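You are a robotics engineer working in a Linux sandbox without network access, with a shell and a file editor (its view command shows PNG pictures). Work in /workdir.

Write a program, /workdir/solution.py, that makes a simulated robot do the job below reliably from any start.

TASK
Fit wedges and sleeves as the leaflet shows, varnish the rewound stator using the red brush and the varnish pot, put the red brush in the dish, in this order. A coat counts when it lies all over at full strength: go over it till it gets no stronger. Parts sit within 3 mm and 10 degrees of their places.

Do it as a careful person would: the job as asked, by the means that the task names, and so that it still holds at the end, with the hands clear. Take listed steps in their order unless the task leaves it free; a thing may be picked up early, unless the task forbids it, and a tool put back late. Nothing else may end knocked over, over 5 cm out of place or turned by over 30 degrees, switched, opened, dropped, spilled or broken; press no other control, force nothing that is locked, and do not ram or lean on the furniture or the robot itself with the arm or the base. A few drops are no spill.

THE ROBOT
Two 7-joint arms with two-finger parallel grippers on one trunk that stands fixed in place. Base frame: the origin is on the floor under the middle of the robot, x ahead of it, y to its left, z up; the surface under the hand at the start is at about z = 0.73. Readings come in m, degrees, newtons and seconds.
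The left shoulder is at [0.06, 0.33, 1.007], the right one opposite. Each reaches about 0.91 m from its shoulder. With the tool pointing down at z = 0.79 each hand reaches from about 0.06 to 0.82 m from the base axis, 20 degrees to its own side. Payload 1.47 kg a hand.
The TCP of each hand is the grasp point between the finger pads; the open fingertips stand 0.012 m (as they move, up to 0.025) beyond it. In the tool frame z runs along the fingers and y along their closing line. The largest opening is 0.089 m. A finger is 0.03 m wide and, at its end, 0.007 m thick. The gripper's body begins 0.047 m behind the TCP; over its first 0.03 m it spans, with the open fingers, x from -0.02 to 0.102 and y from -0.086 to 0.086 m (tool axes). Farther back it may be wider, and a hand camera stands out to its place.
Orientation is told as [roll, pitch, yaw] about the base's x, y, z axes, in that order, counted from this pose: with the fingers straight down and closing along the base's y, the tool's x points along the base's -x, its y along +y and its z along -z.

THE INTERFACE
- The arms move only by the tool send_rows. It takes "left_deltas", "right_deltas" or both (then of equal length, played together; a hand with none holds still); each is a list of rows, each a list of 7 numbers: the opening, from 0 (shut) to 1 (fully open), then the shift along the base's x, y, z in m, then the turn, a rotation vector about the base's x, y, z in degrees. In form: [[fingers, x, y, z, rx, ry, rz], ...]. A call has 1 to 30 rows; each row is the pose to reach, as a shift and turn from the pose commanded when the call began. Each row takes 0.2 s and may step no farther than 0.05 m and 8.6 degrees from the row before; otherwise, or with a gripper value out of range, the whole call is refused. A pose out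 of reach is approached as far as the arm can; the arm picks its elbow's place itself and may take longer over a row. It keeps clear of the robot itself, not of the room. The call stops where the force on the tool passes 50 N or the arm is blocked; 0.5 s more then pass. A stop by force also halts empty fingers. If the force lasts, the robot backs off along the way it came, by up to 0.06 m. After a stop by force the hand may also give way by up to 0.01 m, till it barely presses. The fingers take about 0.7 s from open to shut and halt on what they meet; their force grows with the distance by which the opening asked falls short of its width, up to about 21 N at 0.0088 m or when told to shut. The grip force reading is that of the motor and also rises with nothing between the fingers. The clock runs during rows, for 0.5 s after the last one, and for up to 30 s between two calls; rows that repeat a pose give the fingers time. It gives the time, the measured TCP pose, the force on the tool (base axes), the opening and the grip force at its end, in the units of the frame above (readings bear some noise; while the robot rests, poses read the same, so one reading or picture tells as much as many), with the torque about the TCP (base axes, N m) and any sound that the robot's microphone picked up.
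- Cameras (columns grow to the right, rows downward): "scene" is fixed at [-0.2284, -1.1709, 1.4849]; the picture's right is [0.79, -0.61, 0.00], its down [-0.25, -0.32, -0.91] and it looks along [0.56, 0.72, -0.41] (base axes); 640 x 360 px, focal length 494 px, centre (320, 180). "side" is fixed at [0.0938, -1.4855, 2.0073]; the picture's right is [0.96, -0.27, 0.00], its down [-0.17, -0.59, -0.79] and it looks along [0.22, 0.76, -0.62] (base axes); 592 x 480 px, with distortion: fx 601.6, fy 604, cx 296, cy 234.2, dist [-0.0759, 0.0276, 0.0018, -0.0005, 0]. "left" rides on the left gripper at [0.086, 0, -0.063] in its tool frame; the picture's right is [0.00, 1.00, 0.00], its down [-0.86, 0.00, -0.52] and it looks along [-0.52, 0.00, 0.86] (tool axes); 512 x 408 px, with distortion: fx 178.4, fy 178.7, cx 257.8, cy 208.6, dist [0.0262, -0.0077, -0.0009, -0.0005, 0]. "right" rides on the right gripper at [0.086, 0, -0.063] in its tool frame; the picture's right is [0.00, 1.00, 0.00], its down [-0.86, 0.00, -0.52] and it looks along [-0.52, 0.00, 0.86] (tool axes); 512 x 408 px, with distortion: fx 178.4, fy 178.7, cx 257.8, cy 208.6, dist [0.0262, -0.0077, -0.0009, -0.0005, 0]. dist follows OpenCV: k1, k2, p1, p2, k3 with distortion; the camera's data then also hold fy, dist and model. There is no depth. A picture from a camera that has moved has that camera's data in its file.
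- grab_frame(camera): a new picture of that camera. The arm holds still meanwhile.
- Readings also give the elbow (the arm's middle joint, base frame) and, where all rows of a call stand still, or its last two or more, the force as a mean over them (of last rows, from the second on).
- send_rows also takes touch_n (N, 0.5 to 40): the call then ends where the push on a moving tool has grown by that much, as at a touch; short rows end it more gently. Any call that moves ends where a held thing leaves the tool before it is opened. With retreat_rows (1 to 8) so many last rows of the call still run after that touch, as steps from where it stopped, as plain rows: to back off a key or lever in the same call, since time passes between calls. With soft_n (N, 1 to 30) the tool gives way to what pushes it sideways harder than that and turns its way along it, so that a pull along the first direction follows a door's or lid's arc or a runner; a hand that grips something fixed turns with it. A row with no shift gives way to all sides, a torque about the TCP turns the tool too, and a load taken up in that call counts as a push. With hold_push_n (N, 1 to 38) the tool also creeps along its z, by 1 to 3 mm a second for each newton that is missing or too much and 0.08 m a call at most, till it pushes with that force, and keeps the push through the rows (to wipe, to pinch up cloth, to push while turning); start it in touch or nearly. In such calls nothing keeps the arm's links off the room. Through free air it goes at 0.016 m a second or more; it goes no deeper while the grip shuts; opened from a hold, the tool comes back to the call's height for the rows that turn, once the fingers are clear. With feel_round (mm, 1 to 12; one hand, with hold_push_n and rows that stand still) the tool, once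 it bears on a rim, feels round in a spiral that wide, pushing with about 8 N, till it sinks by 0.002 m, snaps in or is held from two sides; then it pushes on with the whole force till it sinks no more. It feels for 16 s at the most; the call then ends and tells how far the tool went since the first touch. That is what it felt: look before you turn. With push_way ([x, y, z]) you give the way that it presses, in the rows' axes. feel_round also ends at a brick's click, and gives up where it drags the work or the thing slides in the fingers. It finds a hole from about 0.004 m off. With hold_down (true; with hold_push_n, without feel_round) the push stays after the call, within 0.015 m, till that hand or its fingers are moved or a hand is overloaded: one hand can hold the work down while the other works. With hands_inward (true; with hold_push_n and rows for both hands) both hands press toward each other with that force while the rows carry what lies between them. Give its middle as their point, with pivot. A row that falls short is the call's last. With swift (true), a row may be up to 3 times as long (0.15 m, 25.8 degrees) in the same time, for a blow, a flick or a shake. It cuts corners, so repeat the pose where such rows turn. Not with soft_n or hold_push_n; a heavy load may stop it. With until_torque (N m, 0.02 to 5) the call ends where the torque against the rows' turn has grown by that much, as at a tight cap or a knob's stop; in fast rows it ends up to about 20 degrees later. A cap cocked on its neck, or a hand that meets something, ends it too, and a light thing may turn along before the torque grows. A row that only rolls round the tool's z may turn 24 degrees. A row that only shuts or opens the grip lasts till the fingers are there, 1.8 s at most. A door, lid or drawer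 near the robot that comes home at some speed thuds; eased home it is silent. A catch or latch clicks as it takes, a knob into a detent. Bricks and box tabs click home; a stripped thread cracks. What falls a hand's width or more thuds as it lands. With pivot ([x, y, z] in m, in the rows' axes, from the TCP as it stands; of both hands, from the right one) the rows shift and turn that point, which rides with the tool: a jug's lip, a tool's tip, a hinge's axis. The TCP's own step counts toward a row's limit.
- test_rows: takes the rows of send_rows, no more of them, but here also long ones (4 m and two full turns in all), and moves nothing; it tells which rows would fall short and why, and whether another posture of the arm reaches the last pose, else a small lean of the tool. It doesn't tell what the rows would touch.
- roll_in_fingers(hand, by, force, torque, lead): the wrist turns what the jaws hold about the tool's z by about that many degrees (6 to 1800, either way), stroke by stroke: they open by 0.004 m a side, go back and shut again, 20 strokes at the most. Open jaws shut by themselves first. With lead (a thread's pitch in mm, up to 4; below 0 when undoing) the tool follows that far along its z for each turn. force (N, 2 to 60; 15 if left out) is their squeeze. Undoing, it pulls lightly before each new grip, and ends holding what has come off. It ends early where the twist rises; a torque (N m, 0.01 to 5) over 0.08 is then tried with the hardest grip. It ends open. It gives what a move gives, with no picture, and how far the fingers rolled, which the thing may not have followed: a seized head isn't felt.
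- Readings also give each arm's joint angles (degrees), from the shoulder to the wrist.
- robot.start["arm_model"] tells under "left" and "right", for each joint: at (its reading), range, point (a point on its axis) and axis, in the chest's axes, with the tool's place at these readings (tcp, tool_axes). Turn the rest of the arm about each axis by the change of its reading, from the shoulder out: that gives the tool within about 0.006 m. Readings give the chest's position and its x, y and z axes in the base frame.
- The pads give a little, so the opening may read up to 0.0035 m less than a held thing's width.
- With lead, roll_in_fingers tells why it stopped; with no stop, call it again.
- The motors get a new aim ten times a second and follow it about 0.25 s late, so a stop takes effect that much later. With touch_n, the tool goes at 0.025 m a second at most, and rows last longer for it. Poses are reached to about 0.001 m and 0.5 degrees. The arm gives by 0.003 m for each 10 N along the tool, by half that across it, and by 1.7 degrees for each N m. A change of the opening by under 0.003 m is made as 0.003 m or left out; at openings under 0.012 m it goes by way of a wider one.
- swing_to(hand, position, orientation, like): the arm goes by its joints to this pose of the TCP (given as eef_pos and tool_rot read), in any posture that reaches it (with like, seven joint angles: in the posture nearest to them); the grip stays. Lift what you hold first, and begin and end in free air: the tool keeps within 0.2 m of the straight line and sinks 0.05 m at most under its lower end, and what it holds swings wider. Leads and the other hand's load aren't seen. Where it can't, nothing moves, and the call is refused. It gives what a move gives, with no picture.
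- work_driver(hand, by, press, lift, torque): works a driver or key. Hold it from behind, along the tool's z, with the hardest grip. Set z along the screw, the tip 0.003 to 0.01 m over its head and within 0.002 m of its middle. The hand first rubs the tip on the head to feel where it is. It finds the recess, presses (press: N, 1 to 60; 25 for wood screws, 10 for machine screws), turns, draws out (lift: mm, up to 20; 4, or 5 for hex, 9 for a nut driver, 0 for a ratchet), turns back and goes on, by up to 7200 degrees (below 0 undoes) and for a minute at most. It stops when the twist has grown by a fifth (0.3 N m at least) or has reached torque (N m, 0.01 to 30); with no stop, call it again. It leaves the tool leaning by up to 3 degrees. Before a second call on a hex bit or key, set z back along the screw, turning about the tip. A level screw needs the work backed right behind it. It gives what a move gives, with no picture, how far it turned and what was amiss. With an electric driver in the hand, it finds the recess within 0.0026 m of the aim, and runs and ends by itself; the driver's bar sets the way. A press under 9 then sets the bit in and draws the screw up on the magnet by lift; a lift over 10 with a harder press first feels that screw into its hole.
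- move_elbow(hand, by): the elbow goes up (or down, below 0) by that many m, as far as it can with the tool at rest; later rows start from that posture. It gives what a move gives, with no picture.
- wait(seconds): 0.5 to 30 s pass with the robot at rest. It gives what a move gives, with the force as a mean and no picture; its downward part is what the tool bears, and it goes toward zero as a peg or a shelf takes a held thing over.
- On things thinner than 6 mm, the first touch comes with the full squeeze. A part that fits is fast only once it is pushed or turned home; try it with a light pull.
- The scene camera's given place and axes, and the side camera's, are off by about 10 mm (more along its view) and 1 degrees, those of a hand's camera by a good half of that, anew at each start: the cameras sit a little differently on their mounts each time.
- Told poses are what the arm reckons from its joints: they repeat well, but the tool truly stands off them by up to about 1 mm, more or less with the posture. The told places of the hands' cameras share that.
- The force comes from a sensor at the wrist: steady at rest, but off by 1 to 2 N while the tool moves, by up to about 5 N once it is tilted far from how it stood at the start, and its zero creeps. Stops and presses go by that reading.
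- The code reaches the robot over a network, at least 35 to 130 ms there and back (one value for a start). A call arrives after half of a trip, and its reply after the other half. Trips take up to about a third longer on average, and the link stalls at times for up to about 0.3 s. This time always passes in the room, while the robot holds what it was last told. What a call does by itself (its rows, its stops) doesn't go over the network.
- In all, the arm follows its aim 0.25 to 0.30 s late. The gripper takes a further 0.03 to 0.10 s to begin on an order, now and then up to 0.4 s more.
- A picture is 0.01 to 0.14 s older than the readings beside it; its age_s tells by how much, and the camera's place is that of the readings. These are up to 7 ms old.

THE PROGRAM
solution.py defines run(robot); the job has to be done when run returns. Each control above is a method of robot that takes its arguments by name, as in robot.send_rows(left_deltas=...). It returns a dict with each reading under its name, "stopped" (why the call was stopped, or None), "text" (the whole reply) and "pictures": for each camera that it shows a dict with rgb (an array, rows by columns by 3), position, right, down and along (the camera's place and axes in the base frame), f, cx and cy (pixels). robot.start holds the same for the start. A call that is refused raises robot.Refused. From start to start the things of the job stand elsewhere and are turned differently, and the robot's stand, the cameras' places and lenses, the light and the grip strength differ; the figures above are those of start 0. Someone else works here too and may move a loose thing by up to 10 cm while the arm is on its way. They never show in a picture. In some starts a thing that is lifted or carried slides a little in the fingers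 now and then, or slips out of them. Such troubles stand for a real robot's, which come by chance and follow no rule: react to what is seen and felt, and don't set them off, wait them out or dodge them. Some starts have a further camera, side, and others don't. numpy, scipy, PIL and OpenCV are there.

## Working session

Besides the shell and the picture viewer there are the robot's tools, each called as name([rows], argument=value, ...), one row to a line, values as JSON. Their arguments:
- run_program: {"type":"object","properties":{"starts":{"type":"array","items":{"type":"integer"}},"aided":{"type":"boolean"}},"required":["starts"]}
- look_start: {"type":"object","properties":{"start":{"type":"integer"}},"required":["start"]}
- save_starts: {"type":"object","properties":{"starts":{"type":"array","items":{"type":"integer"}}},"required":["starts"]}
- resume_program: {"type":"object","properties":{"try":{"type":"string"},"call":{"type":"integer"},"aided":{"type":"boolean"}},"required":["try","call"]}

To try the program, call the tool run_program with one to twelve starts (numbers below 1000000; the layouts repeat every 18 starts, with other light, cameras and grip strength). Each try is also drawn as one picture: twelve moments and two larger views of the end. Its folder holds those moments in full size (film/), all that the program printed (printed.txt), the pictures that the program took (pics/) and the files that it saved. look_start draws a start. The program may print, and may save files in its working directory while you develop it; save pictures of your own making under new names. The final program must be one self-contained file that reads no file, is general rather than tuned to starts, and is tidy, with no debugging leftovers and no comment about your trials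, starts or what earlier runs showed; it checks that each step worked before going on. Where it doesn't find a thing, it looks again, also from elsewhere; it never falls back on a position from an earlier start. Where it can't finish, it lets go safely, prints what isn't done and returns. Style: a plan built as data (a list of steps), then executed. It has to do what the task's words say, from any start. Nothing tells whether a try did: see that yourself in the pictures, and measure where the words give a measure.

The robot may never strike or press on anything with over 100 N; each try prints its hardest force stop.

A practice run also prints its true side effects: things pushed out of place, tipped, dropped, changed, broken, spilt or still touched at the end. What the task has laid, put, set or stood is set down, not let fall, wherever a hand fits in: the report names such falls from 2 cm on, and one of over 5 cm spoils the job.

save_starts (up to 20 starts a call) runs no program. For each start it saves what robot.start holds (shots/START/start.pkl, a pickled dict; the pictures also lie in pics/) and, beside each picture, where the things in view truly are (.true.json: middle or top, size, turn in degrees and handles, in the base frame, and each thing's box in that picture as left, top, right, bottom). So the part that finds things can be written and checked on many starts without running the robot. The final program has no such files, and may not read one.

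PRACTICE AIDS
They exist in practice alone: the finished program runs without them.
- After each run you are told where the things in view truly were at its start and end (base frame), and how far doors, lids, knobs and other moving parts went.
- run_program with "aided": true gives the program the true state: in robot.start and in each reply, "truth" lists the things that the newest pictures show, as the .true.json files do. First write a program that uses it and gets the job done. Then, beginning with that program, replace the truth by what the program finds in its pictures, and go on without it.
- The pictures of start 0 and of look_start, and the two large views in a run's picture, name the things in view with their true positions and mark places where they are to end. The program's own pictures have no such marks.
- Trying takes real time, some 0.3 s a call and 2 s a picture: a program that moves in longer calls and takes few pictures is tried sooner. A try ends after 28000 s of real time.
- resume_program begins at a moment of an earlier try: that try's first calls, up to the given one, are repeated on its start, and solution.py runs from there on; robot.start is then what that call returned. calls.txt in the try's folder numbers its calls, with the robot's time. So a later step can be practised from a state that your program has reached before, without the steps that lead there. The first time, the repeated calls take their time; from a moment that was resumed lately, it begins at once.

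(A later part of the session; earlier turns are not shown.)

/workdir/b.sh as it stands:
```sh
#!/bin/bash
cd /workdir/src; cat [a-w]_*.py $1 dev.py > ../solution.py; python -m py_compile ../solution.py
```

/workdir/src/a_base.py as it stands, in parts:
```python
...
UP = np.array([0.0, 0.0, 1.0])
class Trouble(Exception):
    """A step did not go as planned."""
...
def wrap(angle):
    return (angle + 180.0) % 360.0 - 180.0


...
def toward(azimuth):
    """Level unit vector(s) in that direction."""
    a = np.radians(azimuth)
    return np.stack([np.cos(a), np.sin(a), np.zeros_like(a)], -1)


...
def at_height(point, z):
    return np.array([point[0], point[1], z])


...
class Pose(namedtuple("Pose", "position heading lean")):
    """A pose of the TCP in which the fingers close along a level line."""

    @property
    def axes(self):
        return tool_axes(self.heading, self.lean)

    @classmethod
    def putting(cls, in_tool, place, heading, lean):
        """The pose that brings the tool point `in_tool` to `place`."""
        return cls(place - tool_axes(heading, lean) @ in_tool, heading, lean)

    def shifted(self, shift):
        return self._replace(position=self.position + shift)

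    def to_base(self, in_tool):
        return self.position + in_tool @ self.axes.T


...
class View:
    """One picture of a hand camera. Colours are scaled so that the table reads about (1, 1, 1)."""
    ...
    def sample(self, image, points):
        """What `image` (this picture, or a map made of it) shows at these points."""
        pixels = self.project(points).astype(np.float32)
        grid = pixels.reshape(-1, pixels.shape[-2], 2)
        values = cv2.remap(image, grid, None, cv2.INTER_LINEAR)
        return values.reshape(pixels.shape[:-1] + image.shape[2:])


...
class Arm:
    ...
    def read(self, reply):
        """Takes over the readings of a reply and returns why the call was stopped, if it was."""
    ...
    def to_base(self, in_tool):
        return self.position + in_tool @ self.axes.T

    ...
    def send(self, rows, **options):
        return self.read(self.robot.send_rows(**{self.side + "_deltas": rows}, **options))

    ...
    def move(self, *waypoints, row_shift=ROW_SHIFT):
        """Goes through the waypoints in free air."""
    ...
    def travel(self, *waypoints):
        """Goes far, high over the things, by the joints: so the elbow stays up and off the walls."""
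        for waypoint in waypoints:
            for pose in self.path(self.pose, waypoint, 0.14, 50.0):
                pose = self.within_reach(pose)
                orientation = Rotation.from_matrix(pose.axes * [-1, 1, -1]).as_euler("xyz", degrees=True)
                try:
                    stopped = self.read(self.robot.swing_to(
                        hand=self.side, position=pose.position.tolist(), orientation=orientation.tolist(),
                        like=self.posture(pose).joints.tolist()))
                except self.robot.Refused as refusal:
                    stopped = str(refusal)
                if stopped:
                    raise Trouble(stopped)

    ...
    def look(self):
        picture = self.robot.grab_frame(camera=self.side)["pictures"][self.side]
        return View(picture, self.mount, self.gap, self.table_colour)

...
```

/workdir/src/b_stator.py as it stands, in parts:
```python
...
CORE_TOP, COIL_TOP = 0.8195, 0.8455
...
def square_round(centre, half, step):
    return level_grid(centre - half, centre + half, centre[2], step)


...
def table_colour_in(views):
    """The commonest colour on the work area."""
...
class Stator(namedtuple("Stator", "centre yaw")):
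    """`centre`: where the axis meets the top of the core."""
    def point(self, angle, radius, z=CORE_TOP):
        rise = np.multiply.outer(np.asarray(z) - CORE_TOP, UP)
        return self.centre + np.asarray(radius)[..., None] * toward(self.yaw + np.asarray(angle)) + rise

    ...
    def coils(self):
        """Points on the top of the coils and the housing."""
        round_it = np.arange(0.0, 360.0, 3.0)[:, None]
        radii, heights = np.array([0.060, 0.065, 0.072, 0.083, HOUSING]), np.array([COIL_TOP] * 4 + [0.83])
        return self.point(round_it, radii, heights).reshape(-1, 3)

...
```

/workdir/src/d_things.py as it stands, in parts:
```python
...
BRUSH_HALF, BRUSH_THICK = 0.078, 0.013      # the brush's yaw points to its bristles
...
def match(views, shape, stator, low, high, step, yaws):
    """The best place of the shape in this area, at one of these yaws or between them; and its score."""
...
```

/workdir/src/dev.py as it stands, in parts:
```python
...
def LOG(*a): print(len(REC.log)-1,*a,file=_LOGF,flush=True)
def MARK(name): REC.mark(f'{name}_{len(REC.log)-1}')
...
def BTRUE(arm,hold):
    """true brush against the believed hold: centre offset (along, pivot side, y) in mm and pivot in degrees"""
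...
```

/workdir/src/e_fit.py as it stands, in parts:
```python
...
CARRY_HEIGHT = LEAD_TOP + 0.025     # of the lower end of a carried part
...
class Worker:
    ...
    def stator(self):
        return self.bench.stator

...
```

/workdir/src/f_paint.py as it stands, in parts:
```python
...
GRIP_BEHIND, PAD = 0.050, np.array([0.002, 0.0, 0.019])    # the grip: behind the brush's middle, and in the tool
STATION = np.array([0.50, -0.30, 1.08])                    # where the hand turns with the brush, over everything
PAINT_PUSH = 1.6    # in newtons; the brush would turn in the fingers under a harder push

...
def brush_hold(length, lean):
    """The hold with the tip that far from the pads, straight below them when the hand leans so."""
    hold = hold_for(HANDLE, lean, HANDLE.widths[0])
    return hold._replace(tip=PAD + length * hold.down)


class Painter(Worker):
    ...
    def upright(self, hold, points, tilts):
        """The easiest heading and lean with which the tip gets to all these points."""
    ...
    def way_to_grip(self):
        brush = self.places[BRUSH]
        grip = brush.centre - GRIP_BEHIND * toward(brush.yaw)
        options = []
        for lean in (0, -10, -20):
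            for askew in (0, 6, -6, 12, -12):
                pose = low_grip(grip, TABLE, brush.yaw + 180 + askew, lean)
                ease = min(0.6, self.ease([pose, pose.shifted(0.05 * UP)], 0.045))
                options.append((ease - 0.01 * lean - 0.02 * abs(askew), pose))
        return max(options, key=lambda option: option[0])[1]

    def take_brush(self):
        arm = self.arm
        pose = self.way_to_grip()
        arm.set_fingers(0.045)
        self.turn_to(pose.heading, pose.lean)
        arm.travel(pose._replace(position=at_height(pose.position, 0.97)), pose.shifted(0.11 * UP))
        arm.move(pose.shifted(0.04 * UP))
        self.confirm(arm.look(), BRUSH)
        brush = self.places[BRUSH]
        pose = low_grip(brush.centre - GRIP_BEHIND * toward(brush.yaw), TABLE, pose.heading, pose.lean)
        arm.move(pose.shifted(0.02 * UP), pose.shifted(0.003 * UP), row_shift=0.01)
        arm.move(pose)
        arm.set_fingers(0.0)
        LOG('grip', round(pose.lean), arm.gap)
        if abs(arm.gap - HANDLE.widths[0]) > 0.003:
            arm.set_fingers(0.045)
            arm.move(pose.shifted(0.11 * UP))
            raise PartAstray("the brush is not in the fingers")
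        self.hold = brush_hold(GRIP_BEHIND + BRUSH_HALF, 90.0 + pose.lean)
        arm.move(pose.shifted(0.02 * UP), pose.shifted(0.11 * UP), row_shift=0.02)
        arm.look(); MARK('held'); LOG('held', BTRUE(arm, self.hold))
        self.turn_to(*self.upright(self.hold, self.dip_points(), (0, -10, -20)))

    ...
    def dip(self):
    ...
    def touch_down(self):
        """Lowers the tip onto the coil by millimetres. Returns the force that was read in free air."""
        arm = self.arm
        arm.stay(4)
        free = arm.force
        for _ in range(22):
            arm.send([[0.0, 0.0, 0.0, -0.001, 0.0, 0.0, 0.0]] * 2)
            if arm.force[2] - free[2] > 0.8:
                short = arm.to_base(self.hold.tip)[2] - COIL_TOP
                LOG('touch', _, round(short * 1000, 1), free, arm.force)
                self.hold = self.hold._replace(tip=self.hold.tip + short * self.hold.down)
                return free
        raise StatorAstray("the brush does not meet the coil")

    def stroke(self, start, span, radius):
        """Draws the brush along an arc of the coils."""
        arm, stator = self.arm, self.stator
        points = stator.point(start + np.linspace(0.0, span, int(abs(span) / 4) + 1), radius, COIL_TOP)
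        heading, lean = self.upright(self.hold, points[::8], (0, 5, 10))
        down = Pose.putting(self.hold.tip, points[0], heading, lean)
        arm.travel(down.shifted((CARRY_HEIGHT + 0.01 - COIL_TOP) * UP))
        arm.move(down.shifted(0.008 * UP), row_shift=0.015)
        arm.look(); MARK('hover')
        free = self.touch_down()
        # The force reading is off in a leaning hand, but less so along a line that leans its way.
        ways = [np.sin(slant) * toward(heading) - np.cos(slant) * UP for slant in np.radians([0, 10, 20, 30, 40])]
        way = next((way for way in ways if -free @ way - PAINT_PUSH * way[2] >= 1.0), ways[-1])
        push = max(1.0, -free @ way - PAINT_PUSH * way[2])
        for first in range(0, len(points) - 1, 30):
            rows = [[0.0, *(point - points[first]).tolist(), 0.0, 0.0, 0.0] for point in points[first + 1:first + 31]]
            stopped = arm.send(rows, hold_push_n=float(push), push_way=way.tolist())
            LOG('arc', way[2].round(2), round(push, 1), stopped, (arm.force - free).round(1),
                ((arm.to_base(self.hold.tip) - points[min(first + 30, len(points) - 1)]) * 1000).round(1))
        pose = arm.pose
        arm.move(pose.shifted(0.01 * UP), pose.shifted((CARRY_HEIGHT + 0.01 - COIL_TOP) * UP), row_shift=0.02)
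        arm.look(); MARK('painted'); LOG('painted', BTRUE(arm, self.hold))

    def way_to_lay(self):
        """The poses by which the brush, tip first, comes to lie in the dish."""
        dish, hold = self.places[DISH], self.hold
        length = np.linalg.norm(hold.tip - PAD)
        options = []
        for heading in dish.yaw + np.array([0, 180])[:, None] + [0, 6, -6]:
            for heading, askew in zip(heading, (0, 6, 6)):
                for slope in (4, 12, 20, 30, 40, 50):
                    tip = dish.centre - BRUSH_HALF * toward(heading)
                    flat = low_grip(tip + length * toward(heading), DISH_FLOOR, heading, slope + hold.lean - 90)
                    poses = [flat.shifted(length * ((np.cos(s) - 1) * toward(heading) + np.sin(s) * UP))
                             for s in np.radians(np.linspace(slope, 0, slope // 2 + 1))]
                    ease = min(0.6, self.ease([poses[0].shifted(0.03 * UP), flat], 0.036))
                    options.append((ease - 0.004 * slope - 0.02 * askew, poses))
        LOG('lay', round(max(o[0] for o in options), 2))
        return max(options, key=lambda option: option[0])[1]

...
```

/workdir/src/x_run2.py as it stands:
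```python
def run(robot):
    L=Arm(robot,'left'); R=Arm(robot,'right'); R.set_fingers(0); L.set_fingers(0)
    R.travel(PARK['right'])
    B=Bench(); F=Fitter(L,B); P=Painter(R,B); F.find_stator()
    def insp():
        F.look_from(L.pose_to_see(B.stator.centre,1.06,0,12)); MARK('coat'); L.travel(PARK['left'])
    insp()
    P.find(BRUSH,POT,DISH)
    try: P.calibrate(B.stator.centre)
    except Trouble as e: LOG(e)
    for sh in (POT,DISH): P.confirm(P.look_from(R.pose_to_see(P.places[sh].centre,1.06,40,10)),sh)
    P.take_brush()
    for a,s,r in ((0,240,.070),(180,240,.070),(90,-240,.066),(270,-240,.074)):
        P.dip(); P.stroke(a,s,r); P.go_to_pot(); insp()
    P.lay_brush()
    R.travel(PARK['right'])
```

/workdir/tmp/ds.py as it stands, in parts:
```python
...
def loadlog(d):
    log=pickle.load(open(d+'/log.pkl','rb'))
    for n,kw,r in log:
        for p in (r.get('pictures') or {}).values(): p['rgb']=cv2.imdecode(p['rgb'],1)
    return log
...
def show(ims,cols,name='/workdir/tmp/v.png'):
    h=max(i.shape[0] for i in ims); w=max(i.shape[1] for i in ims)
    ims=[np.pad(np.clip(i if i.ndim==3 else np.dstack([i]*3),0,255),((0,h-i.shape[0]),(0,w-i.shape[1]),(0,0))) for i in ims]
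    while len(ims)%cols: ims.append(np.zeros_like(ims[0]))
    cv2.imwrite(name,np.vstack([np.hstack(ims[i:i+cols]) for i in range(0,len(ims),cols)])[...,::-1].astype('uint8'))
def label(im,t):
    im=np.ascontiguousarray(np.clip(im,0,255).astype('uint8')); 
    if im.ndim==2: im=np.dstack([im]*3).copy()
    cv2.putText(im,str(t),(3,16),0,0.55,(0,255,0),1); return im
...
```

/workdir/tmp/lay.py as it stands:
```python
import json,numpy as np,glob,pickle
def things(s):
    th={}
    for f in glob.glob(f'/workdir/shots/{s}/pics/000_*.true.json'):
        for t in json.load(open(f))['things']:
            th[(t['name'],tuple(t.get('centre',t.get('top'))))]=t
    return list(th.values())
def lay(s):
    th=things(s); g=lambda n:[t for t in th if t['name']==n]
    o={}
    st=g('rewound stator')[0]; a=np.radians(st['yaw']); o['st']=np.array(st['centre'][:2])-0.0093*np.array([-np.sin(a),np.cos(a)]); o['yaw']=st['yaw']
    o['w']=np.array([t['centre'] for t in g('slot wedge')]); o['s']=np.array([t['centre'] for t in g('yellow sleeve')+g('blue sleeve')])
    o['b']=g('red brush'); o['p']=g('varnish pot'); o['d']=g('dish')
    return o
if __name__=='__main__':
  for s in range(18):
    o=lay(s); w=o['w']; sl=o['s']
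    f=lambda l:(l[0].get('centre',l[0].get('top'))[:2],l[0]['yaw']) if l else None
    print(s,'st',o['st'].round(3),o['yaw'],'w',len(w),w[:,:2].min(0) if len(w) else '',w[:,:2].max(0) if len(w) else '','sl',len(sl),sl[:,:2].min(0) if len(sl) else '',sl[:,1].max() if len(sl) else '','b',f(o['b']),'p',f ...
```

```bash
cd /workdir; for s in 0 3 16; do echo == $s; grep -v '^ \|Trace' runs/024_start$s/log.txt | cut -c1-170; done
```

```text
== 0
28 stator left [ 0.4517 -0.0165  0.8197] 197.9 [ 3.6  3.6  2.   2.1  2.4 -0. ] [13, 18, 16, 18, 17]
42 spot pot 0.93 (array([ 0.62 , -0.261,  0.792]), 0)
42 spot brush 0.76 (array([ 0.385, -0.339,  0.741]), 136)
42 spot dish 0.77 (array([ 0.598, -0.404,  0.744]), 166)
58 stator right [ 0.4504 -0.0155  0.8213] 197.6 [ 1.7  0.6 -8.9  3.1 -5.8 -0.7] [16, 18, 15, 17, 14]
61 measure pot 0.73 (array([ 0.6207, -0.2614,  0.792 ]), np.float64(0.0))
63 measure dish 0.83 (array([ 0.6042, -0.4081,  0.744 ]), np.float64(163.4))
75 measure brush 0.76 (array([ 0.3778, -0.336 ,  0.741 ]), np.float64(134.9))
78 grip -20 0.018
81 held along -5.2 side 5.5 y 0.0 tilt 0 expect 0
81 upright [ 0.6  61.97 70.  ]
89 upright [ 0.6  61.97 70.  ]
98 dipped along -3.5 side 4.2 y 0.6 tilt 90 expect 90
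99 upright [ 0.6  96.92 70.  ]
118 touch 12 -4.0 [ 0.7 -1.7 -1. ] [ 0.4 -1.9  1.7]
119 arc -0.94 1.2 None [-1.3  0.  -0.1] [ -2.1   5.7 -12.7]
120 STOPPED stopped in row 20 (right hand): the held thing left the tool; the commanded pose is now the measured one
120 arc -0.94 1.2 stopped in row 20 (right hand): the held thing left the tool; the commanded pose is now the measured one [-0.8  0.3 -0.4] [ 46.3 -30.8  -7.7]
123 painted along 255.1 side 57.6 y 42.3 tilt 0 expect 90
123 upright [ 0.6  61.97 70.  ]
134 upright [ 0.6  61.97 70.  ]
143 dipped along 148.7 side 269.0 y -228.4 tilt 0 expect 90
144 upright [ 0.6  91.17 70.  ]
<run_path>.StatorAstray: the brush does not meet the coil
== 3
28 stator left [0.6575 0.185  0.82  ] 180.8 [-4.5  0.6 -6.  -2.1 -3.9 -0.8] [16, 18, 18, 18, 16]
42 spot brush 0.79 (array([ 0.538, -0.108,  0.741]), 71)
42 spot pot 0.89 (array([ 0.662, -0.115,  0.792]), 0)
42 spot dish 0.83 (array([ 0.701, -0.256,  0.744]), 20)
59 stator right [0.6574 0.1843 0.8202] 181.0 [ -0.5  -2.4 -14.6  -0.2   4.4   2.4] [3, 18, 18, 17, 3]
62 measure pot 0.71 (array([ 0.6662, -0.1064,  0.792 ]), np.float64(0.0))
64 measure dish 0.82 (array([ 0.7079, -0.2507,  0.744 ]), np.float64(20.2))
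78 measure brush 0.74 (array([ 0.5367, -0.0977,  0.741 ]), np.float64(71.6))
81 grip 0 0.018
84 held along 0.2 side 0.5 y 1.0 tilt 0 expect -0
84 upright [ 0.6  80.25 90.  ]
94 upright [ 0.6  80.25 90.  ]
104 dipped along 1.3 side -0.6 y -0.2 tilt 90 expect 90
105 upright [ 0.15 84.26 90.  ]
119 touch 7 0.9 [-0.5  0.3 -0.5] [-0.3 -0.1  1.7]
120 arc -1.0 1.1 None [-0.4 -0.7  2.8] [ 0.1 -0.2 -0.4]
121 arc -1.0 1.1 None [ 0.7 -0.2  1.1] [-0.5  0.1 -0.3]
124 painted along 0.1 side -0.3 y -0.5 tilt 91 expect 90
124 upright [ 0.6  80.25 90.  ]
135 upright [ 0.6  80.25 90.  ]
144 dipped along 0.2 side -0.9 y -0.1 tilt 90 expect 90
145 upright [ 0.17 82.71 90.  ]
161 touch 9 0.2 [-0.6  0.5 -0.2] [-0.7 -0.2  1.6]
162 arc -1.0 1.4 None [ 0.2 -0.3  0.8] [ 0.1  0.2 -0.6]
163 arc -1.0 1.4 None [-0.3 -0.1  1. ] [ 0.1  0.  -0.4]
166 painted along 0.2 side -0.7 y -0.1 tilt 90 expect 90
166 upright [ 0.6  80.25 90.  ]
176 upright [ 0.6  80.25 90.  ]
185 dipped along -0.3 side -0.4 y -0.2 tilt 91 expect 90
186 upright [ 0.14 81.88 90.  ]
201 touch 9 0.2 [ 0.1  0.2 -0.5] [-0.3  0.   2. ]
202 arc -1.0 1.1 None [-0.4 -0.5  0.4] [-0.5  0.5 -0.7]
203 arc -1.0 1.1 None [-0.1 -0.2  0.5] [-0.1 -0.2 -0.5]
206 painted along 0.3 side 0.0 y -0.6 tilt 91 expect 90
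206 upright [ 0.6  80.25 90.  ]
217 upright [ 0.6  80.25 90.  ]
226 dipped along 0.3 side -0.6 y -0.2 tilt 91 expect 90
227 upright [ 0.19 79.64 90.  ]
243 touch 9 -0.1 [-0.4 -0.4 -0.4] [-0.7 -0.4  1. ]
244 arc -1.0 1.2 None [0.1 1.  0.7] [-0.9  0.3 -0.3]
245 arc -1.0 1.2 None [ 0.1 -0.1  1.5] [-1.6 -0.  -0.6]
248 painted along -0.1 side -0.6 y -0.6 tilt 91 expect 90
248 upright [ 0.6  80.25 90.  ]
258 lay 0.58
271 laid 4 [-0.7 -0.1  2.2] along 0.4 side -0.6 y 0.2 tilt 3 expect 4
== 16
27 stator left [ 0.5943 -0.101   0.8192] 245.1 [ -1.9  -2.9 -14.1  -7.   -3.2  -3.4] [15, 18, 18, 18, 17]
42 spot dish 0.79 (array([ 0.546, -0.445,  0.744]), 180)
42 spot brush 0.89 (array([ 0.481, -0.285,  0.741]), 0)
42 spot pot 0.91 (array([ 0.715, -0.329,  0.792]), 0)
59 stator right [ 0.5956 -0.1     0.8199] 245.1 [ 0.3 -6.8  0.3 -3.1 -2.5 -0.1] [16, 18, 17, 18, 15]
62 measure pot 0.77 (array([ 0.7124, -0.3281,  0.792 ]), np.float64(0.0))
65 measure dish 0.83 (array([ 0.5491, -0.4429,  0.744 ]), np.float64(177.7))
77 measure brush 0.81 (array([ 0.4792, -0.2851,  0.741 ]), np.float64(-0.4))
80 grip 0 0.018
83 held along -2.0 side 0.5 y 0.1 tilt 0 expect 0
83 upright [ 0.6  60.17 90.  ]
91 upright [ 0.6  60.17 90.  ]
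101 dipped along 0.3 side 2.1 y -3.5 tilt 90 expect 90
102 upright [ 0.59 83.14 90.  ]
115 touch 7 0.2 [-1.6  2.  -0.9] [-2.   2.2  0.5]
116 arc -0.77 1.0 None [-0.8 -0.7  3.4] [ 0.   2.4 -0.1]
117 arc -0.77 1.0 None [0.8 0.7 4.3] [ 0.5  6.4 -3.3]
120 painted along -2.3 side -8.0 y -1.5 tilt 78 expect 90
120 upright [ 0.6  60.17 90.  ]
133 upright [ 0.6  60.17 90.  ]
142 dipped along -2.1 side -8.0 y -2.0 tilt 78 expect 90
143 upright [ 0.6  87.42 90.  ]
<run_path>.StatorAstray: the brush does not meet the coil
```

```bash
cd /workdir/tmp; cat >> lib.py <<'E'
def marks(d):
    """[(mark, View)] of a run, with mounts and colours taken from its log"""
    log=loadlog(d); out=[]; last=None; mounts={'left':np.zeros(6),'right':np.zeros(6)}; st=None
    import re
    for l in open(d+'/log.txt'):
        m=re.match(r'\d+ stator (\w+) \[(.*?)\] (\S+) \[(.*?)\]',l)
        if m:
            mounts[m[1]]=np.array(m[4].split(),float)/1000
            if m[1]=='left' : st=Stator(np.array(m[2].split(),float),float(m[3]))
    P=[]
    for i,(n,kw,r) in enumerate(log):
        if 'left_eef_pos' in r: last=r
        if n=='grab_frame': P.append(dict(r['pictures'][kw['camera']],reading=last,side=kw['camera'],call=i,mark=kw.get('_mark','')))
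    col={s:table_colour_in([View(p,np.zeros(6),0,np.ones(3)) for p in [q for q in P if q['side']==s][:2]]) for s in {p['side'] for p in P}}
    for p in P:
        v=View(p,mounts[p['side']],p['reading'][p['side']+'_finger_gap'],col[p['side']]); v.p=p; s=p['side']; r=p['reading']
        v.hand=(np.array(r[s+'_eef_pos']),Rotation.from_euler('xyz',r[s+'_tool_rot'],degrees=True).as_matrix()*[-1,1,-1])
        out.append((p['mark'],v))
    return out,st,log
E
cat > c1.py <<'E'
from lib import *
ims=[]
for d in sys.argv[1:]:
    M,st,log=marks(d)
    for m,v in M:
        if m.startswith('coat'):
            ims.append(label(v.sample(v.rgb,square_round(at_height(st.centre,COIL_TOP),0.095,0.0005))[::-1,::-1]*140,m))
show(ims,4)
E
python c1.py /workdir/runs/024_start3 /workdir/runs/024_start0 /workdir/runs/024_start16
cat > c2.py <<'E'
from lib import *
ims=[]
d=sys.argv[1]; M,st,log=marks(d); seen=set()
for m,v in M:
    k=m.split('_')[0]
    if k in sys.argv[2:] and k not in seen: seen.add(k); ims.append(label(v.p['rgb'],m))
show(ims,3,'/workdir/tmp/v2.png')
E
python c2.py /workdir/runs/024_start3 brush held overpot dipped hover painted overdish laid pot
```

```text
(no output)
```

View /workdir/tmp/v.png

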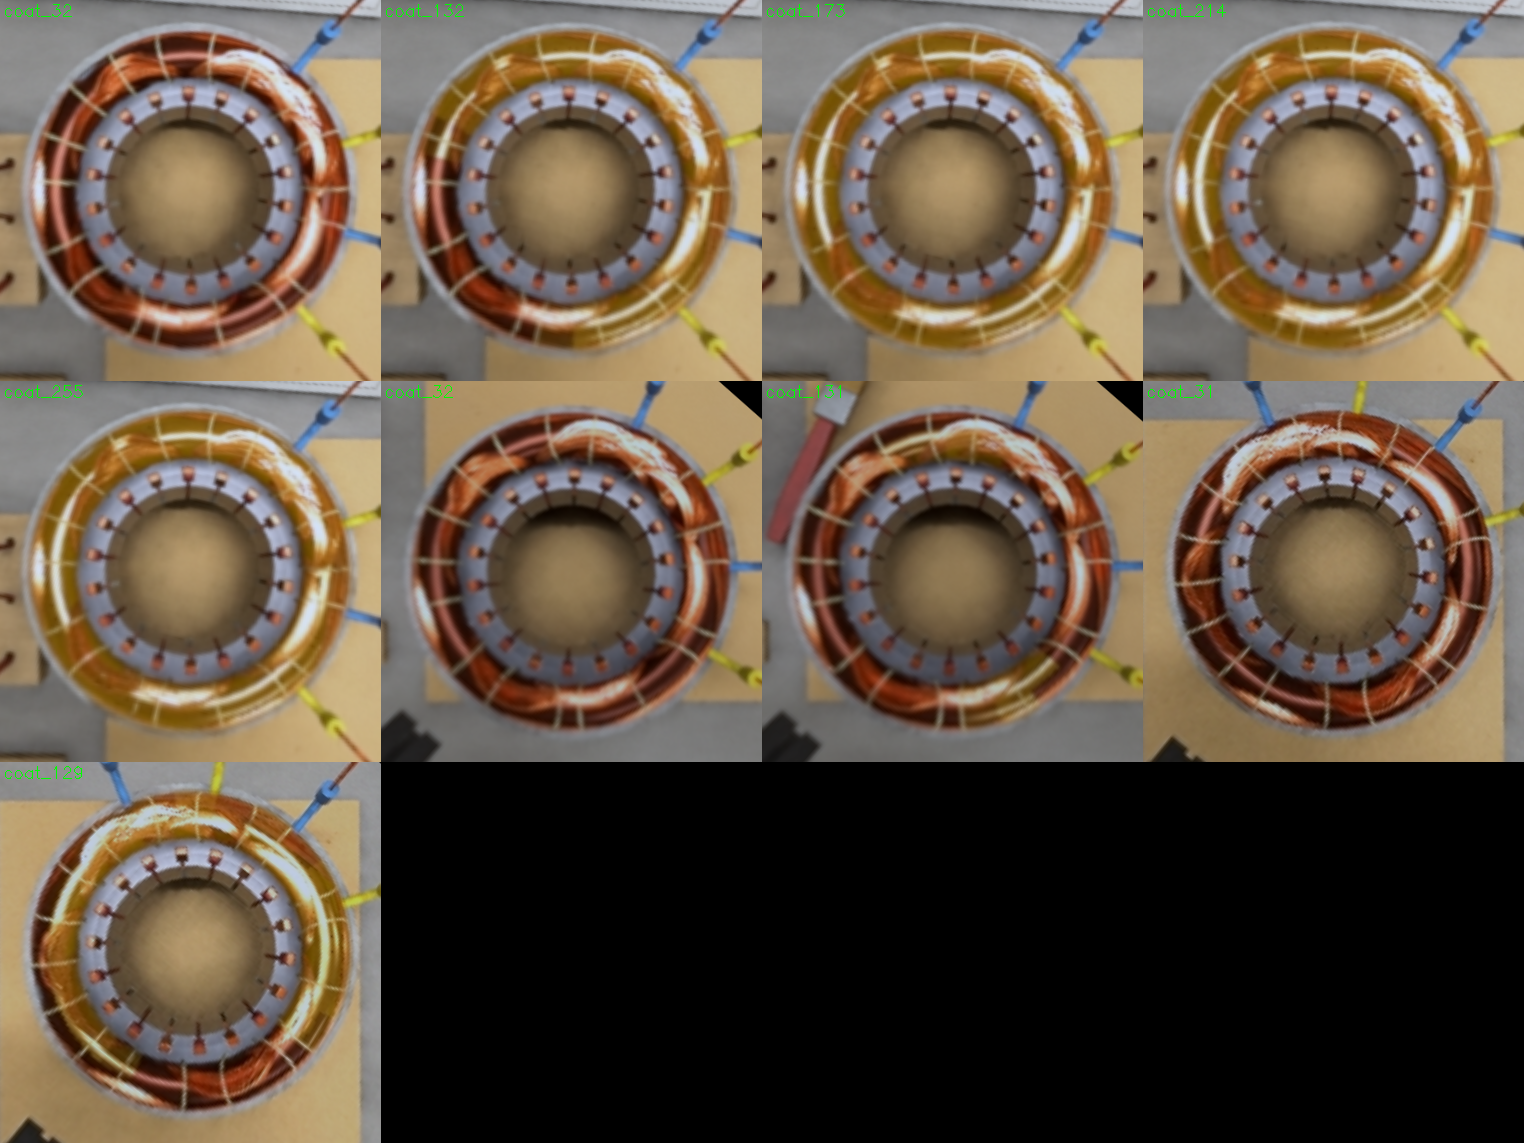

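View /workdir/tmp/v2.png

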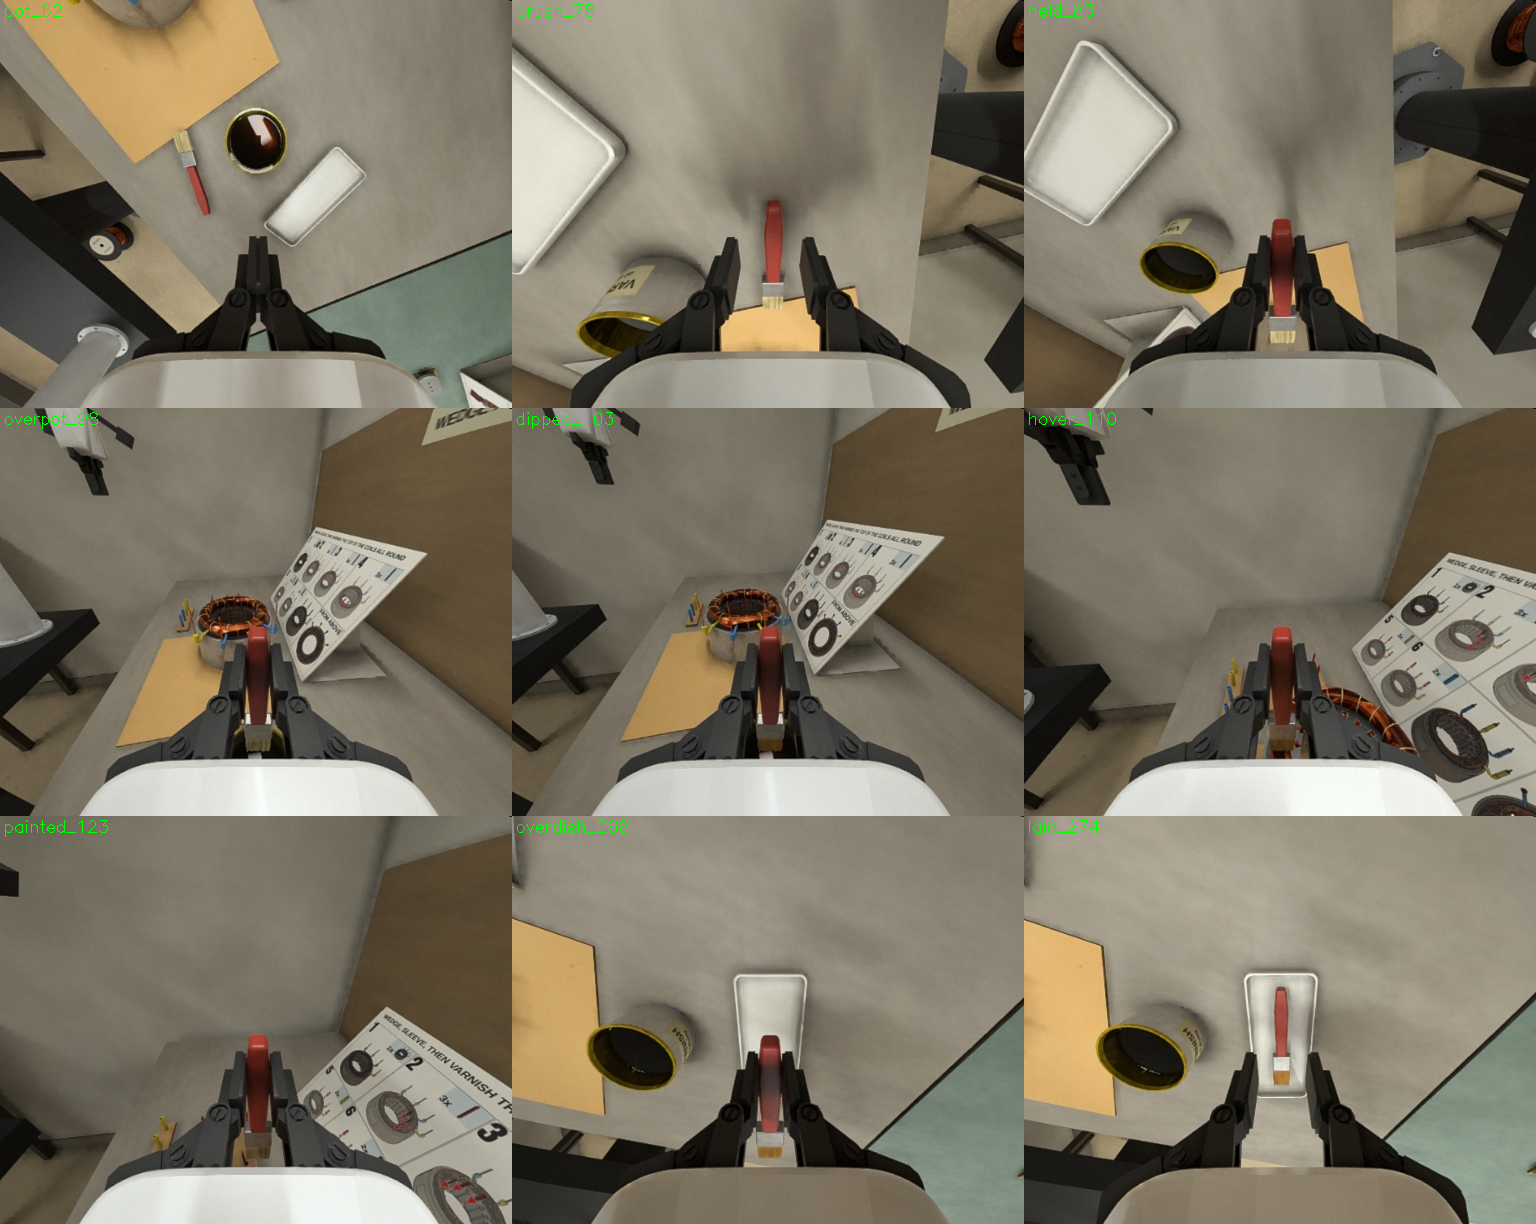

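```bash
cd /workdir; python - <<'E'
p='/workdir/src/f_paint.py'; s=open(p).read()
a=s.index('    def stroke('); b=s.index('    def way_to_lay')
s=s[:a]+'''    def brush_over(self, angles, radius):
        """Makes a short stroke at each of these angles of the coils.

        The strokes run along the fingers' closing line: across it, the drag would turn the brush in the grip.
        """
        arm = self.arm
        middles = self.stator.point(angles, radius, COIL_TOP)
        heading, lean = self.upright(self.hold, middles, (0, 2, 4))
        first = Pose.putting(self.hold.tip, middles[0], heading, lean)
        arm.travel(first.shifted((CARRY_HEIGHT + 0.01 - COIL_TOP) * UP))
        arm.move(first.shifted(0.008 * UP), row_shift=0.015)
        arm.look(); MARK('hover')
        free, at, half, lift = self.touch_down(), middles[0], STROKE / 2 * toward(heading + 90.0), 0.005 * UP
        deeper = 0.0005; out = []
        for middle in middles:
            half = half * np.copysign(1.0, (middle - at) @ half)
            start, end = middle - half, middle + half
            path = np.array([at + lift] * 2 + [start + lift] * 2 + [start] * 2 + [middle] + [end] * 3) - at - deeper * UP
            stopped = arm.send([[0.0, *shift.tolist(), 0.0, 0.0, 0.0] for shift in path])
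            if stopped:
                raise Trouble(stopped)
            push, at = arm.force[2] - free, end
            deeper = np.clip((PAINT_PUSH - push) * 0.0002, -0.001, 0.0005)
            out.append(f'{push:.1f}/{(arm.to_base(self.hold.tip) - end)[2] * 1000:.1f}')
        LOG('strokes', *out, ((arm.to_base(self.hold.tip) - end) * 1000).round(1))
        pose = arm.pose
        arm.move(pose.shifted(0.01 * UP), pose.shifted((CARRY_HEIGHT + 0.01 - COIL_TOP) * UP), row_shift=0.02)
        arm.look(); MARK('painted'); LOG('painted', BTRUE(arm, self.hold))

'''+s[b:]
s=s.replace("        free = arm.force\n","        free = arm.force[2]\n").replace("if arm.force[2] - free[2] > 0.8:","if arm.force[2] - free > 0.8:")
s=s.replace("PAINT_PUSH = 1.6    # in newtons; the brush would turn in the fingers under a harder push","PAINT_PUSH, STROKE = 2.5, 0.014    # newtons; length")
s=s.replace("options.append((ease - 0.01 * lean - 0.02 * abs(askew), pose))","options.append((ease + 0.012 * lean - 0.02 * abs(askew), pose))")
s=s.replace('''        self.hold = brush_hold(GRIP_BEHIND + BRUSH_HALF, 90.0 + pose.lean)
''','''        self.hold = brush_hold(GRIP_BEHIND + BRUSH_HALF, 90.0 + pose.lean)
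''')
open(p,'w').write(s)
p='/workdir/src/a_base.py'; s=open(p).read()
s=s.replace('''                orientation = Rotation.from_matrix(pose.axes * [-1, 1, -1]).as_euler("xyz", degrees=True)
''','')
s=s.replace("orientation=orientation.tolist(),","orientation=pose.roll_pitch_yaw,")
s=s.replace('''    @classmethod
    def putting''','''    @property
    def roll_pitch_yaw(self):
        return [0.0, float(self.lean), float(wrap(self.heading + 180.0))]

    @classmethod
    def putting''')
open(p,'w').write(s)
E
cd tmp; python - <<'E'
from lib import *
for h,l in ((30,20),(-100,-20),(170,95)):
    p=Pose(np.zeros(3),h,l); print(abs(Rotation.from_euler('xyz',p.roll_pitch_yaw,degrees=True).as_matrix()*[-1,1,-1]-p.axes).max())
E
cd ..; python - <<'E'
p='/workdir/src/x_run2.py'; s=open(p).read()
s=s.replace('''for a,s,r in ((0,240,.070),(180,240,.070),(90,-240,.066),(270,-240,.074)):
        P.dip(); P.stroke(a,s,r);''','''for a,r in ((np.arange(0,181,20.),.070),(np.arange(0,360,10.),.070),(np.arange(5,180,10.),.070),(np.arange(185,360,10.),.070)):
        P.dip(); P.brush_over(a,r);''')
open(p,'w').write(s)
E
./b.sh x_run2.py
```

```text
1.1102230246251565e-16
1.1102230246251565e-16
1.1102230246251565e-16
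```

run_program(starts=[0,16], aided=true)

```text
start 0: the program ran to its end; ended at 546 s after 351 calls; force stops 0; side effects: none; picture: runs/025_start0/film.png
truly, at the start (base frame, m): slot wedge middle [0.538, 0.231, 0.768], turned 0.0 degrees; slot wedge middle [0.538, 0.195, 0.768], turned 0.0 degrees; slot wedge middle [0.578, 0.231, 0.768], turned 0.0 degrees; yellow sleeve middle [0.4, 0.249, 0.761], turned -90.0 degrees; blue sleeve middle [0.4, 0.177, 0.761], turned -90.0 degrees; yellow sleeve middle [0.4, 0.213, 0.761], turned -90.0 degrees; blue sleeve middle [0.4, 0.141, 0.761], turned -90.0 degrees; red brush middle [0.381, -0.341, 0.737], turned 135.0 degrees; rewound stator middle [0.454, -0.025, 0.812], turned -162.0 degrees; varnish pot middle [0.621, -0.261, 0.761], turned -121.0 degrees; dish top [0.6, -0.409, 0.734], turned -106.0 degrees
truly, at the end (base frame, m): slot wedge middle [0.492, 0.231, 0.768], turned 0.0 degrees; slot wedge middle [0.492, 0.195, 0.768], turned 0.0 degrees; slot wedge middle [0.492, 0.159, 0.768], turned 0.0 degrees; slot wedge middle [0.538, 0.231, 0.768], turned 0.0 degrees; slot wedge middle [0.538, 0.195, 0.768], turned 0.0 degrees; slot wedge middle [0.538, 0.159, 0.768], turned 0.0 degrees; slot wedge middle [0.578, 0.231, 0.768], turned 0.0 degrees; slot wedge middle [0.578, 0.195, 0.768], turned 0.0 degrees; slot wedge middle [0.572, 0.159, 0.768], turned 0.0 degrees; yellow sleeve middle [0.4, 0.249, 0.761], turned -90.0 degrees; blue sleeve middle [0.4, 0.177, 0.761], turned -90.0 degrees; yellow sleeve middle [0.4, 0.213, 0.761], turned -90.0 degrees; blue sleeve middle [0.4, 0.141, 0.761], turned -90.0 degrees; red brush middle [0.607, -0.409, 0.741], turned 163.0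 degrees; rewound stator middle [0.454, -0.025, 0.812], turned -162.0 degrees; varnish pot middle [0.621, -0.261, 0.761], turned -121.0 degrees

start 16: the program ran to its end; ended at 536 s after 349 calls; force stops 0; side effects: none; picture: runs/025_start16/film.png
truly, at the start (base frame, m): slot wedge middle [0.542, 0.181, 0.768], turned 0.0 degrees; slot wedge middle [0.542, 0.145, 0.768], turned 0.0 degrees; slot wedge middle [0.542, 0.109, 0.768], turned 0.0 degrees; slot wedge middle [0.588, 0.181, 0.768], turned 0.0 degrees; slot wedge middle [0.588, 0.145, 0.768], turned 0.0 degrees; slot wedge middle [0.588, 0.109, 0.768], turned 0.0 degrees; slot wedge middle [0.628, 0.181, 0.768], turned 0.0 degrees; slot wedge middle [0.628, 0.145, 0.768], turned 0.0 degrees; slot wedge middle [0.622, 0.109, 0.768], turned 0.0 degrees; yellow sleeve middle [0.45, 0.199, 0.761], turned -90.0 degrees; blue sleeve middle [0.45, 0.127, 0.761], turned -90.0 degrees; yellow sleeve middle [0.45, 0.163, 0.761], turned -90.0 degrees; blue sleeve middle [0.45, 0.091, 0.761], turned -90.0 degrees; red brush middle [0.478, -0.283, 0.737], turned 0.0 degrees; rewound stator middle [0.604, -0.104, 0.812], turned -115.0 degrees; varnish pot middle [0.713, -0.327, 0.761], turned -171.0 degrees
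truly, at the end (base frame, m): slot wedge middle [0.542, 0.181, 0.768], turned 0.0 degrees; slot wedge middle [0.542, 0.145, 0.768], turned 0.0 degrees; slot wedge middle [0.542, 0.109, 0.768], turned 0.0 degrees; slot wedge middle [0.588, 0.181, 0.768], turned 0.0 degrees; slot wedge middle [0.588, 0.145, 0.768], turned 0.0 degrees; slot wedge middle [0.588, 0.109, 0.768], turned 0.0 degrees; slot wedge middle [0.628, 0.181, 0.768], turned 0.0 degrees; slot wedge middle [0.628, 0.145, 0.768], turned 0.0 degrees; slot wedge middle [0.622, 0.109, 0.768], turned 0.0 degrees; yellow sleeve middle [0.45, 0.199, 0.761], turned -90.0 degrees; blue sleeve middle [0.45, 0.127, 0.761], turned -90.0 degrees; yellow sleeve middle [0.45, 0.163, 0.761], turned -90.0 degrees; blue sleeve middle [0.45, 0.091, 0.761], turned -90.0 degrees; red brush middle [0.549, -0.442, 0.741], turned 178.0 degrees; rewound stator middle [0.604, -0.104, 0.812], turned -115.0 degrees; varnish pot middle [0.713, -0.327, 0.761], turned -171.0 degrees
```

```bash
cd /workdir; for s in 0 16; do echo == $s; grep -v '^ \|Trace\|upright\|spot' runs/025_start$s/log.txt | cut -c1-400; done; cd tmp; sed -i 's/show(ims,4)/show(ims,5)/; s/0.095,0.0005/0.09,0.0005/' c1.py; python c1.py /workdir/runs/025_start0 /workdir/runs/025_start16
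```

```text
== 0
28 stator left [ 0.4517 -0.0165  0.8197] 197.9 [4.1 3.4 2.  0.5 0.4 0.6] [14, 18, 15, 18, 17]
58 stator right [ 0.4504 -0.0153  0.8214] 197.7 [ 1.7  0.7 -9.   3.7 -6.2 -2.1] [15, 18, 17, 18, 13]
61 measure pot 0.71 (array([ 0.6206, -0.261 ,  0.792 ]), np.float64(0.0))
63 measure dish 0.83 (array([ 0.6043, -0.4079,  0.744 ]), np.float64(163.8))
75 measure brush 0.8 (array([ 0.3782, -0.337 ,  0.741 ]), np.float64(134.4))
78 grip -10 0.018
81 held along -5.1 side 2.5 y -1.1 tilt 0 expect -0
98 dipped along -3.3 side 2.2 y -0.2 tilt 90 expect 90
118 touch 12 -3.5 -1.2 [-0.2 -2.1  1.6]
128 strokes 3.4/-0.1 3.0/-0.2 2.5/-0.4 2.9/-0.1 2.6/-0.1 3.0/-0.3 2.9/-0.4 3.1/-0.3 2.9/-0.4 2.4/-0.3 [ 0.9  0.3 -0.3]
131 painted along 0.2 side 1.4 y 0.5 tilt 89 expect 90
151 dipped along 0.5 side 1.0 y -0.3 tilt 89 expect 90
167 touch 8 0.1 -1.7 [ 0.6 -2.3 -0.1]
203 strokes 3.2/-0.5 3.2/-0.3 3.0/-0.4 0.4/-0.3 2.9/-0.3 3.6/-0.4 3.3/-0.5 0.5/-0.3 3.2/-0.5 3.6/-0.4 0.5/-0.4 3.5/-0.4 2.8/-0.4 2.8/-0.5 0.7/-0.3 3.7/-0.6 1.1/-0.5 3.4/-0.5 3.0/-0.5 0.9/-0.7 2.9/-0.4 3.0/-0.3 3.1/-0.7 0.9/-0.5 2.9/-0.8 3.0/-0.8 3.5/-0.6 0.5/-0.6 3.4/-0.5 3.1/-0.7 3.3/-0.6 0.5/-0.5 3.5/-0.6 1.2/-0.6 3.9/-0.6 0.8/-0.4 [-0.2  0.4 -0.4]
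206 painted along 0.1 side 0.7 y 0.2 tilt 88 expect 90
226 dipped along -0.5 side -0.1 y 0.1 tilt 88 expect 90
243 touch 9 -0.4 -1.2 [ 0.2 -2.5  1.3]
261 strokes 3.6/-0.2 2.8/-0.3 2.8/-0.3 3.2/-0.5 2.6/-0.6 2.7/-0.6 3.0/-0.6 2.7/-0.5 2.7/-0.5 3.0/-0.7 2.9/-0.5 2.3/-0.8 2.6/-0.7 2.9/-0.6 2.6/-0.8 0.1/-0.7 2.3/-0.9 2.5/-0.8 [-1.5  0.7 -0.8]
264 painted along -0.6 side -0.8 y 0.0 tilt 86 expect 90
283 dipped along 0.0 side -1.9 y -0.5 tilt 86 expect 90
300 touch 9 -0.4 -1.6 [-0.3 -2.2  1.3]
318 strokes 3.0/-0.3 3.3/-0.2 3.0/-0.3 2.3/-0.4 2.8/-0.4 3.3/-0.3 2.4/-0.2 2.6/-0.4 2.6/-0.2 2.9/-0.4 3.0/-0.3 3.2/-0.3 0.5/-0.2 -0.1/-1.2 0.1/-1.9 0.5/-2.0 2.4/-2.0 2.7/-1.9 [-0.2  1.5 -1.9]
321 painted along -1.3 side -1.6 y 0.5 tilt 85 expect 90
332 lay 0.58
345 laid -6 [ 0.  -0.1  2.1] along -2.5 side -0.9 y -0.1 tilt 0 expect 4
== 16
27 stator left [ 0.5945 -0.101   0.8191] 245.1 [ -1.4  -3.  -14.   -7.1  -4.2  -3.3] [14, 18, 16, 18, 15]
59 stator right [ 0.5958 -0.1     0.8196] 245.1 [ 0.5 -7.4  0.4 -4.2 -2.4  0.3] [16, 18, 18, 18, 15]
62 measure pot 0.78 (array([ 0.7129, -0.3292,  0.792 ]), np.float64(0.0))
65 measure dish 0.83 (array([ 0.5475, -0.4431,  0.744 ]), np.float64(177.6))
77 measure brush 0.81 (array([ 0.4787, -0.2845,  0.741 ]), np.float64(359.6))
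80 grip 0 0.018
83 held along -1.2 side 0.2 y 2.3 tilt 0 expect 0
101 dipped along 0.8 side 2.2 y -2.3 tilt 90 expect 90
115 touch 7 0.9 -0.9 [-2.4  1.3  2.4]
125 strokes 3.0/0.2 3.0/0.3 2.8/0.5 2.8/0.5 2.6/0.6 2.8/0.3 2.7/0.1 2.8/0.3 2.8/0.4 1.3/0.2 [ 0.2 -0.5  0.2]
128 painted along -0.0 side 0.8 y -1.9 tilt 90 expect 90
150 dipped along -0.3 side 1.1 y -2.8 tilt 89 expect 90
165 touch 8 -0.2 -0.9 [-2.2  1.9  2.2]
201 strokes 3.2/0.5 3.3/0.7 3.3/0.5 3.3/0.6 3.1/0.6 3.1/0.5 3.3/0.7 2.9/0.7 0.5/0.6 2.9/0.7 3.3/0.7 2.9/0.6 0.8/0.6 3.3/0.5 3.0/0.3 0.4/0.6 3.1/0.5 2.8/0.5 0.3/0.5 3.1/0.5 3.0/0.3 1.4/0.3 3.4/0.2 1.1/0.2 3.2/0.4 3.0/0.3 1.2/0.3 3.8/0.4 3.2/0.4 0.8/0.3 3.3/-0.0 3.5/0.1 0.8/0.2 3.3/0.2 3.3/0.4 0.5/0.4 [-0.5  1.1  0.4]
204 painted along 0.5 side 0.1 y -1.7 tilt 88 expect 90
225 dipped along 0.3 side -0.1 y -2.4 tilt 88 expect 90
239 touch 7 -0.1 -0.7 [-2.8  1.2  2.1]
257 strokes 2.7/0.4 2.9/0.6 2.6/0.4 3.1/0.7 2.9/0.8 2.8/0.5 2.6/0.5 2.8/0.5 3.0/0.5 2.6/0.3 2.5/0.4 2.8/0.3 2.7/0.4 2.8/0.4 0.1/0.4 2.7/0.2 2.4/0.2 2.8/0.0 [1.3 0.1 0. ]
260 painted along -0.1 side -0.7 y -2.9 tilt 87 expect 90
282 dipped along -0.3 side -0.4 y -3.2 tilt 87 expect 90
297 touch 7 -0.0 -0.7 [-2.6  1.4  1.8]
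315 strokes 2.9/0.4 3.1/0.4 2.8/0.3 3.0/0.2 2.6/0.2 3.0/0.2 0.2/0.4 3.2/0.2 3.0/0.1 3.2/0.2 3.1/0.3 0.7/0.4 3.1/0.3 2.9/0.2 3.4/0.2 2.9/0.3 0.6/0.4 3.2/-0.0 [ 0.3  1.  -0. ]
318 painted along -0.2 side -0.7 y -1.8 tilt 87 expect 90
330 lay 0.58
343 laid 4 [ 0.1 -0.7  0.7] along -1.8 side -2.2 y -1.8 tilt 1 expect 4
```

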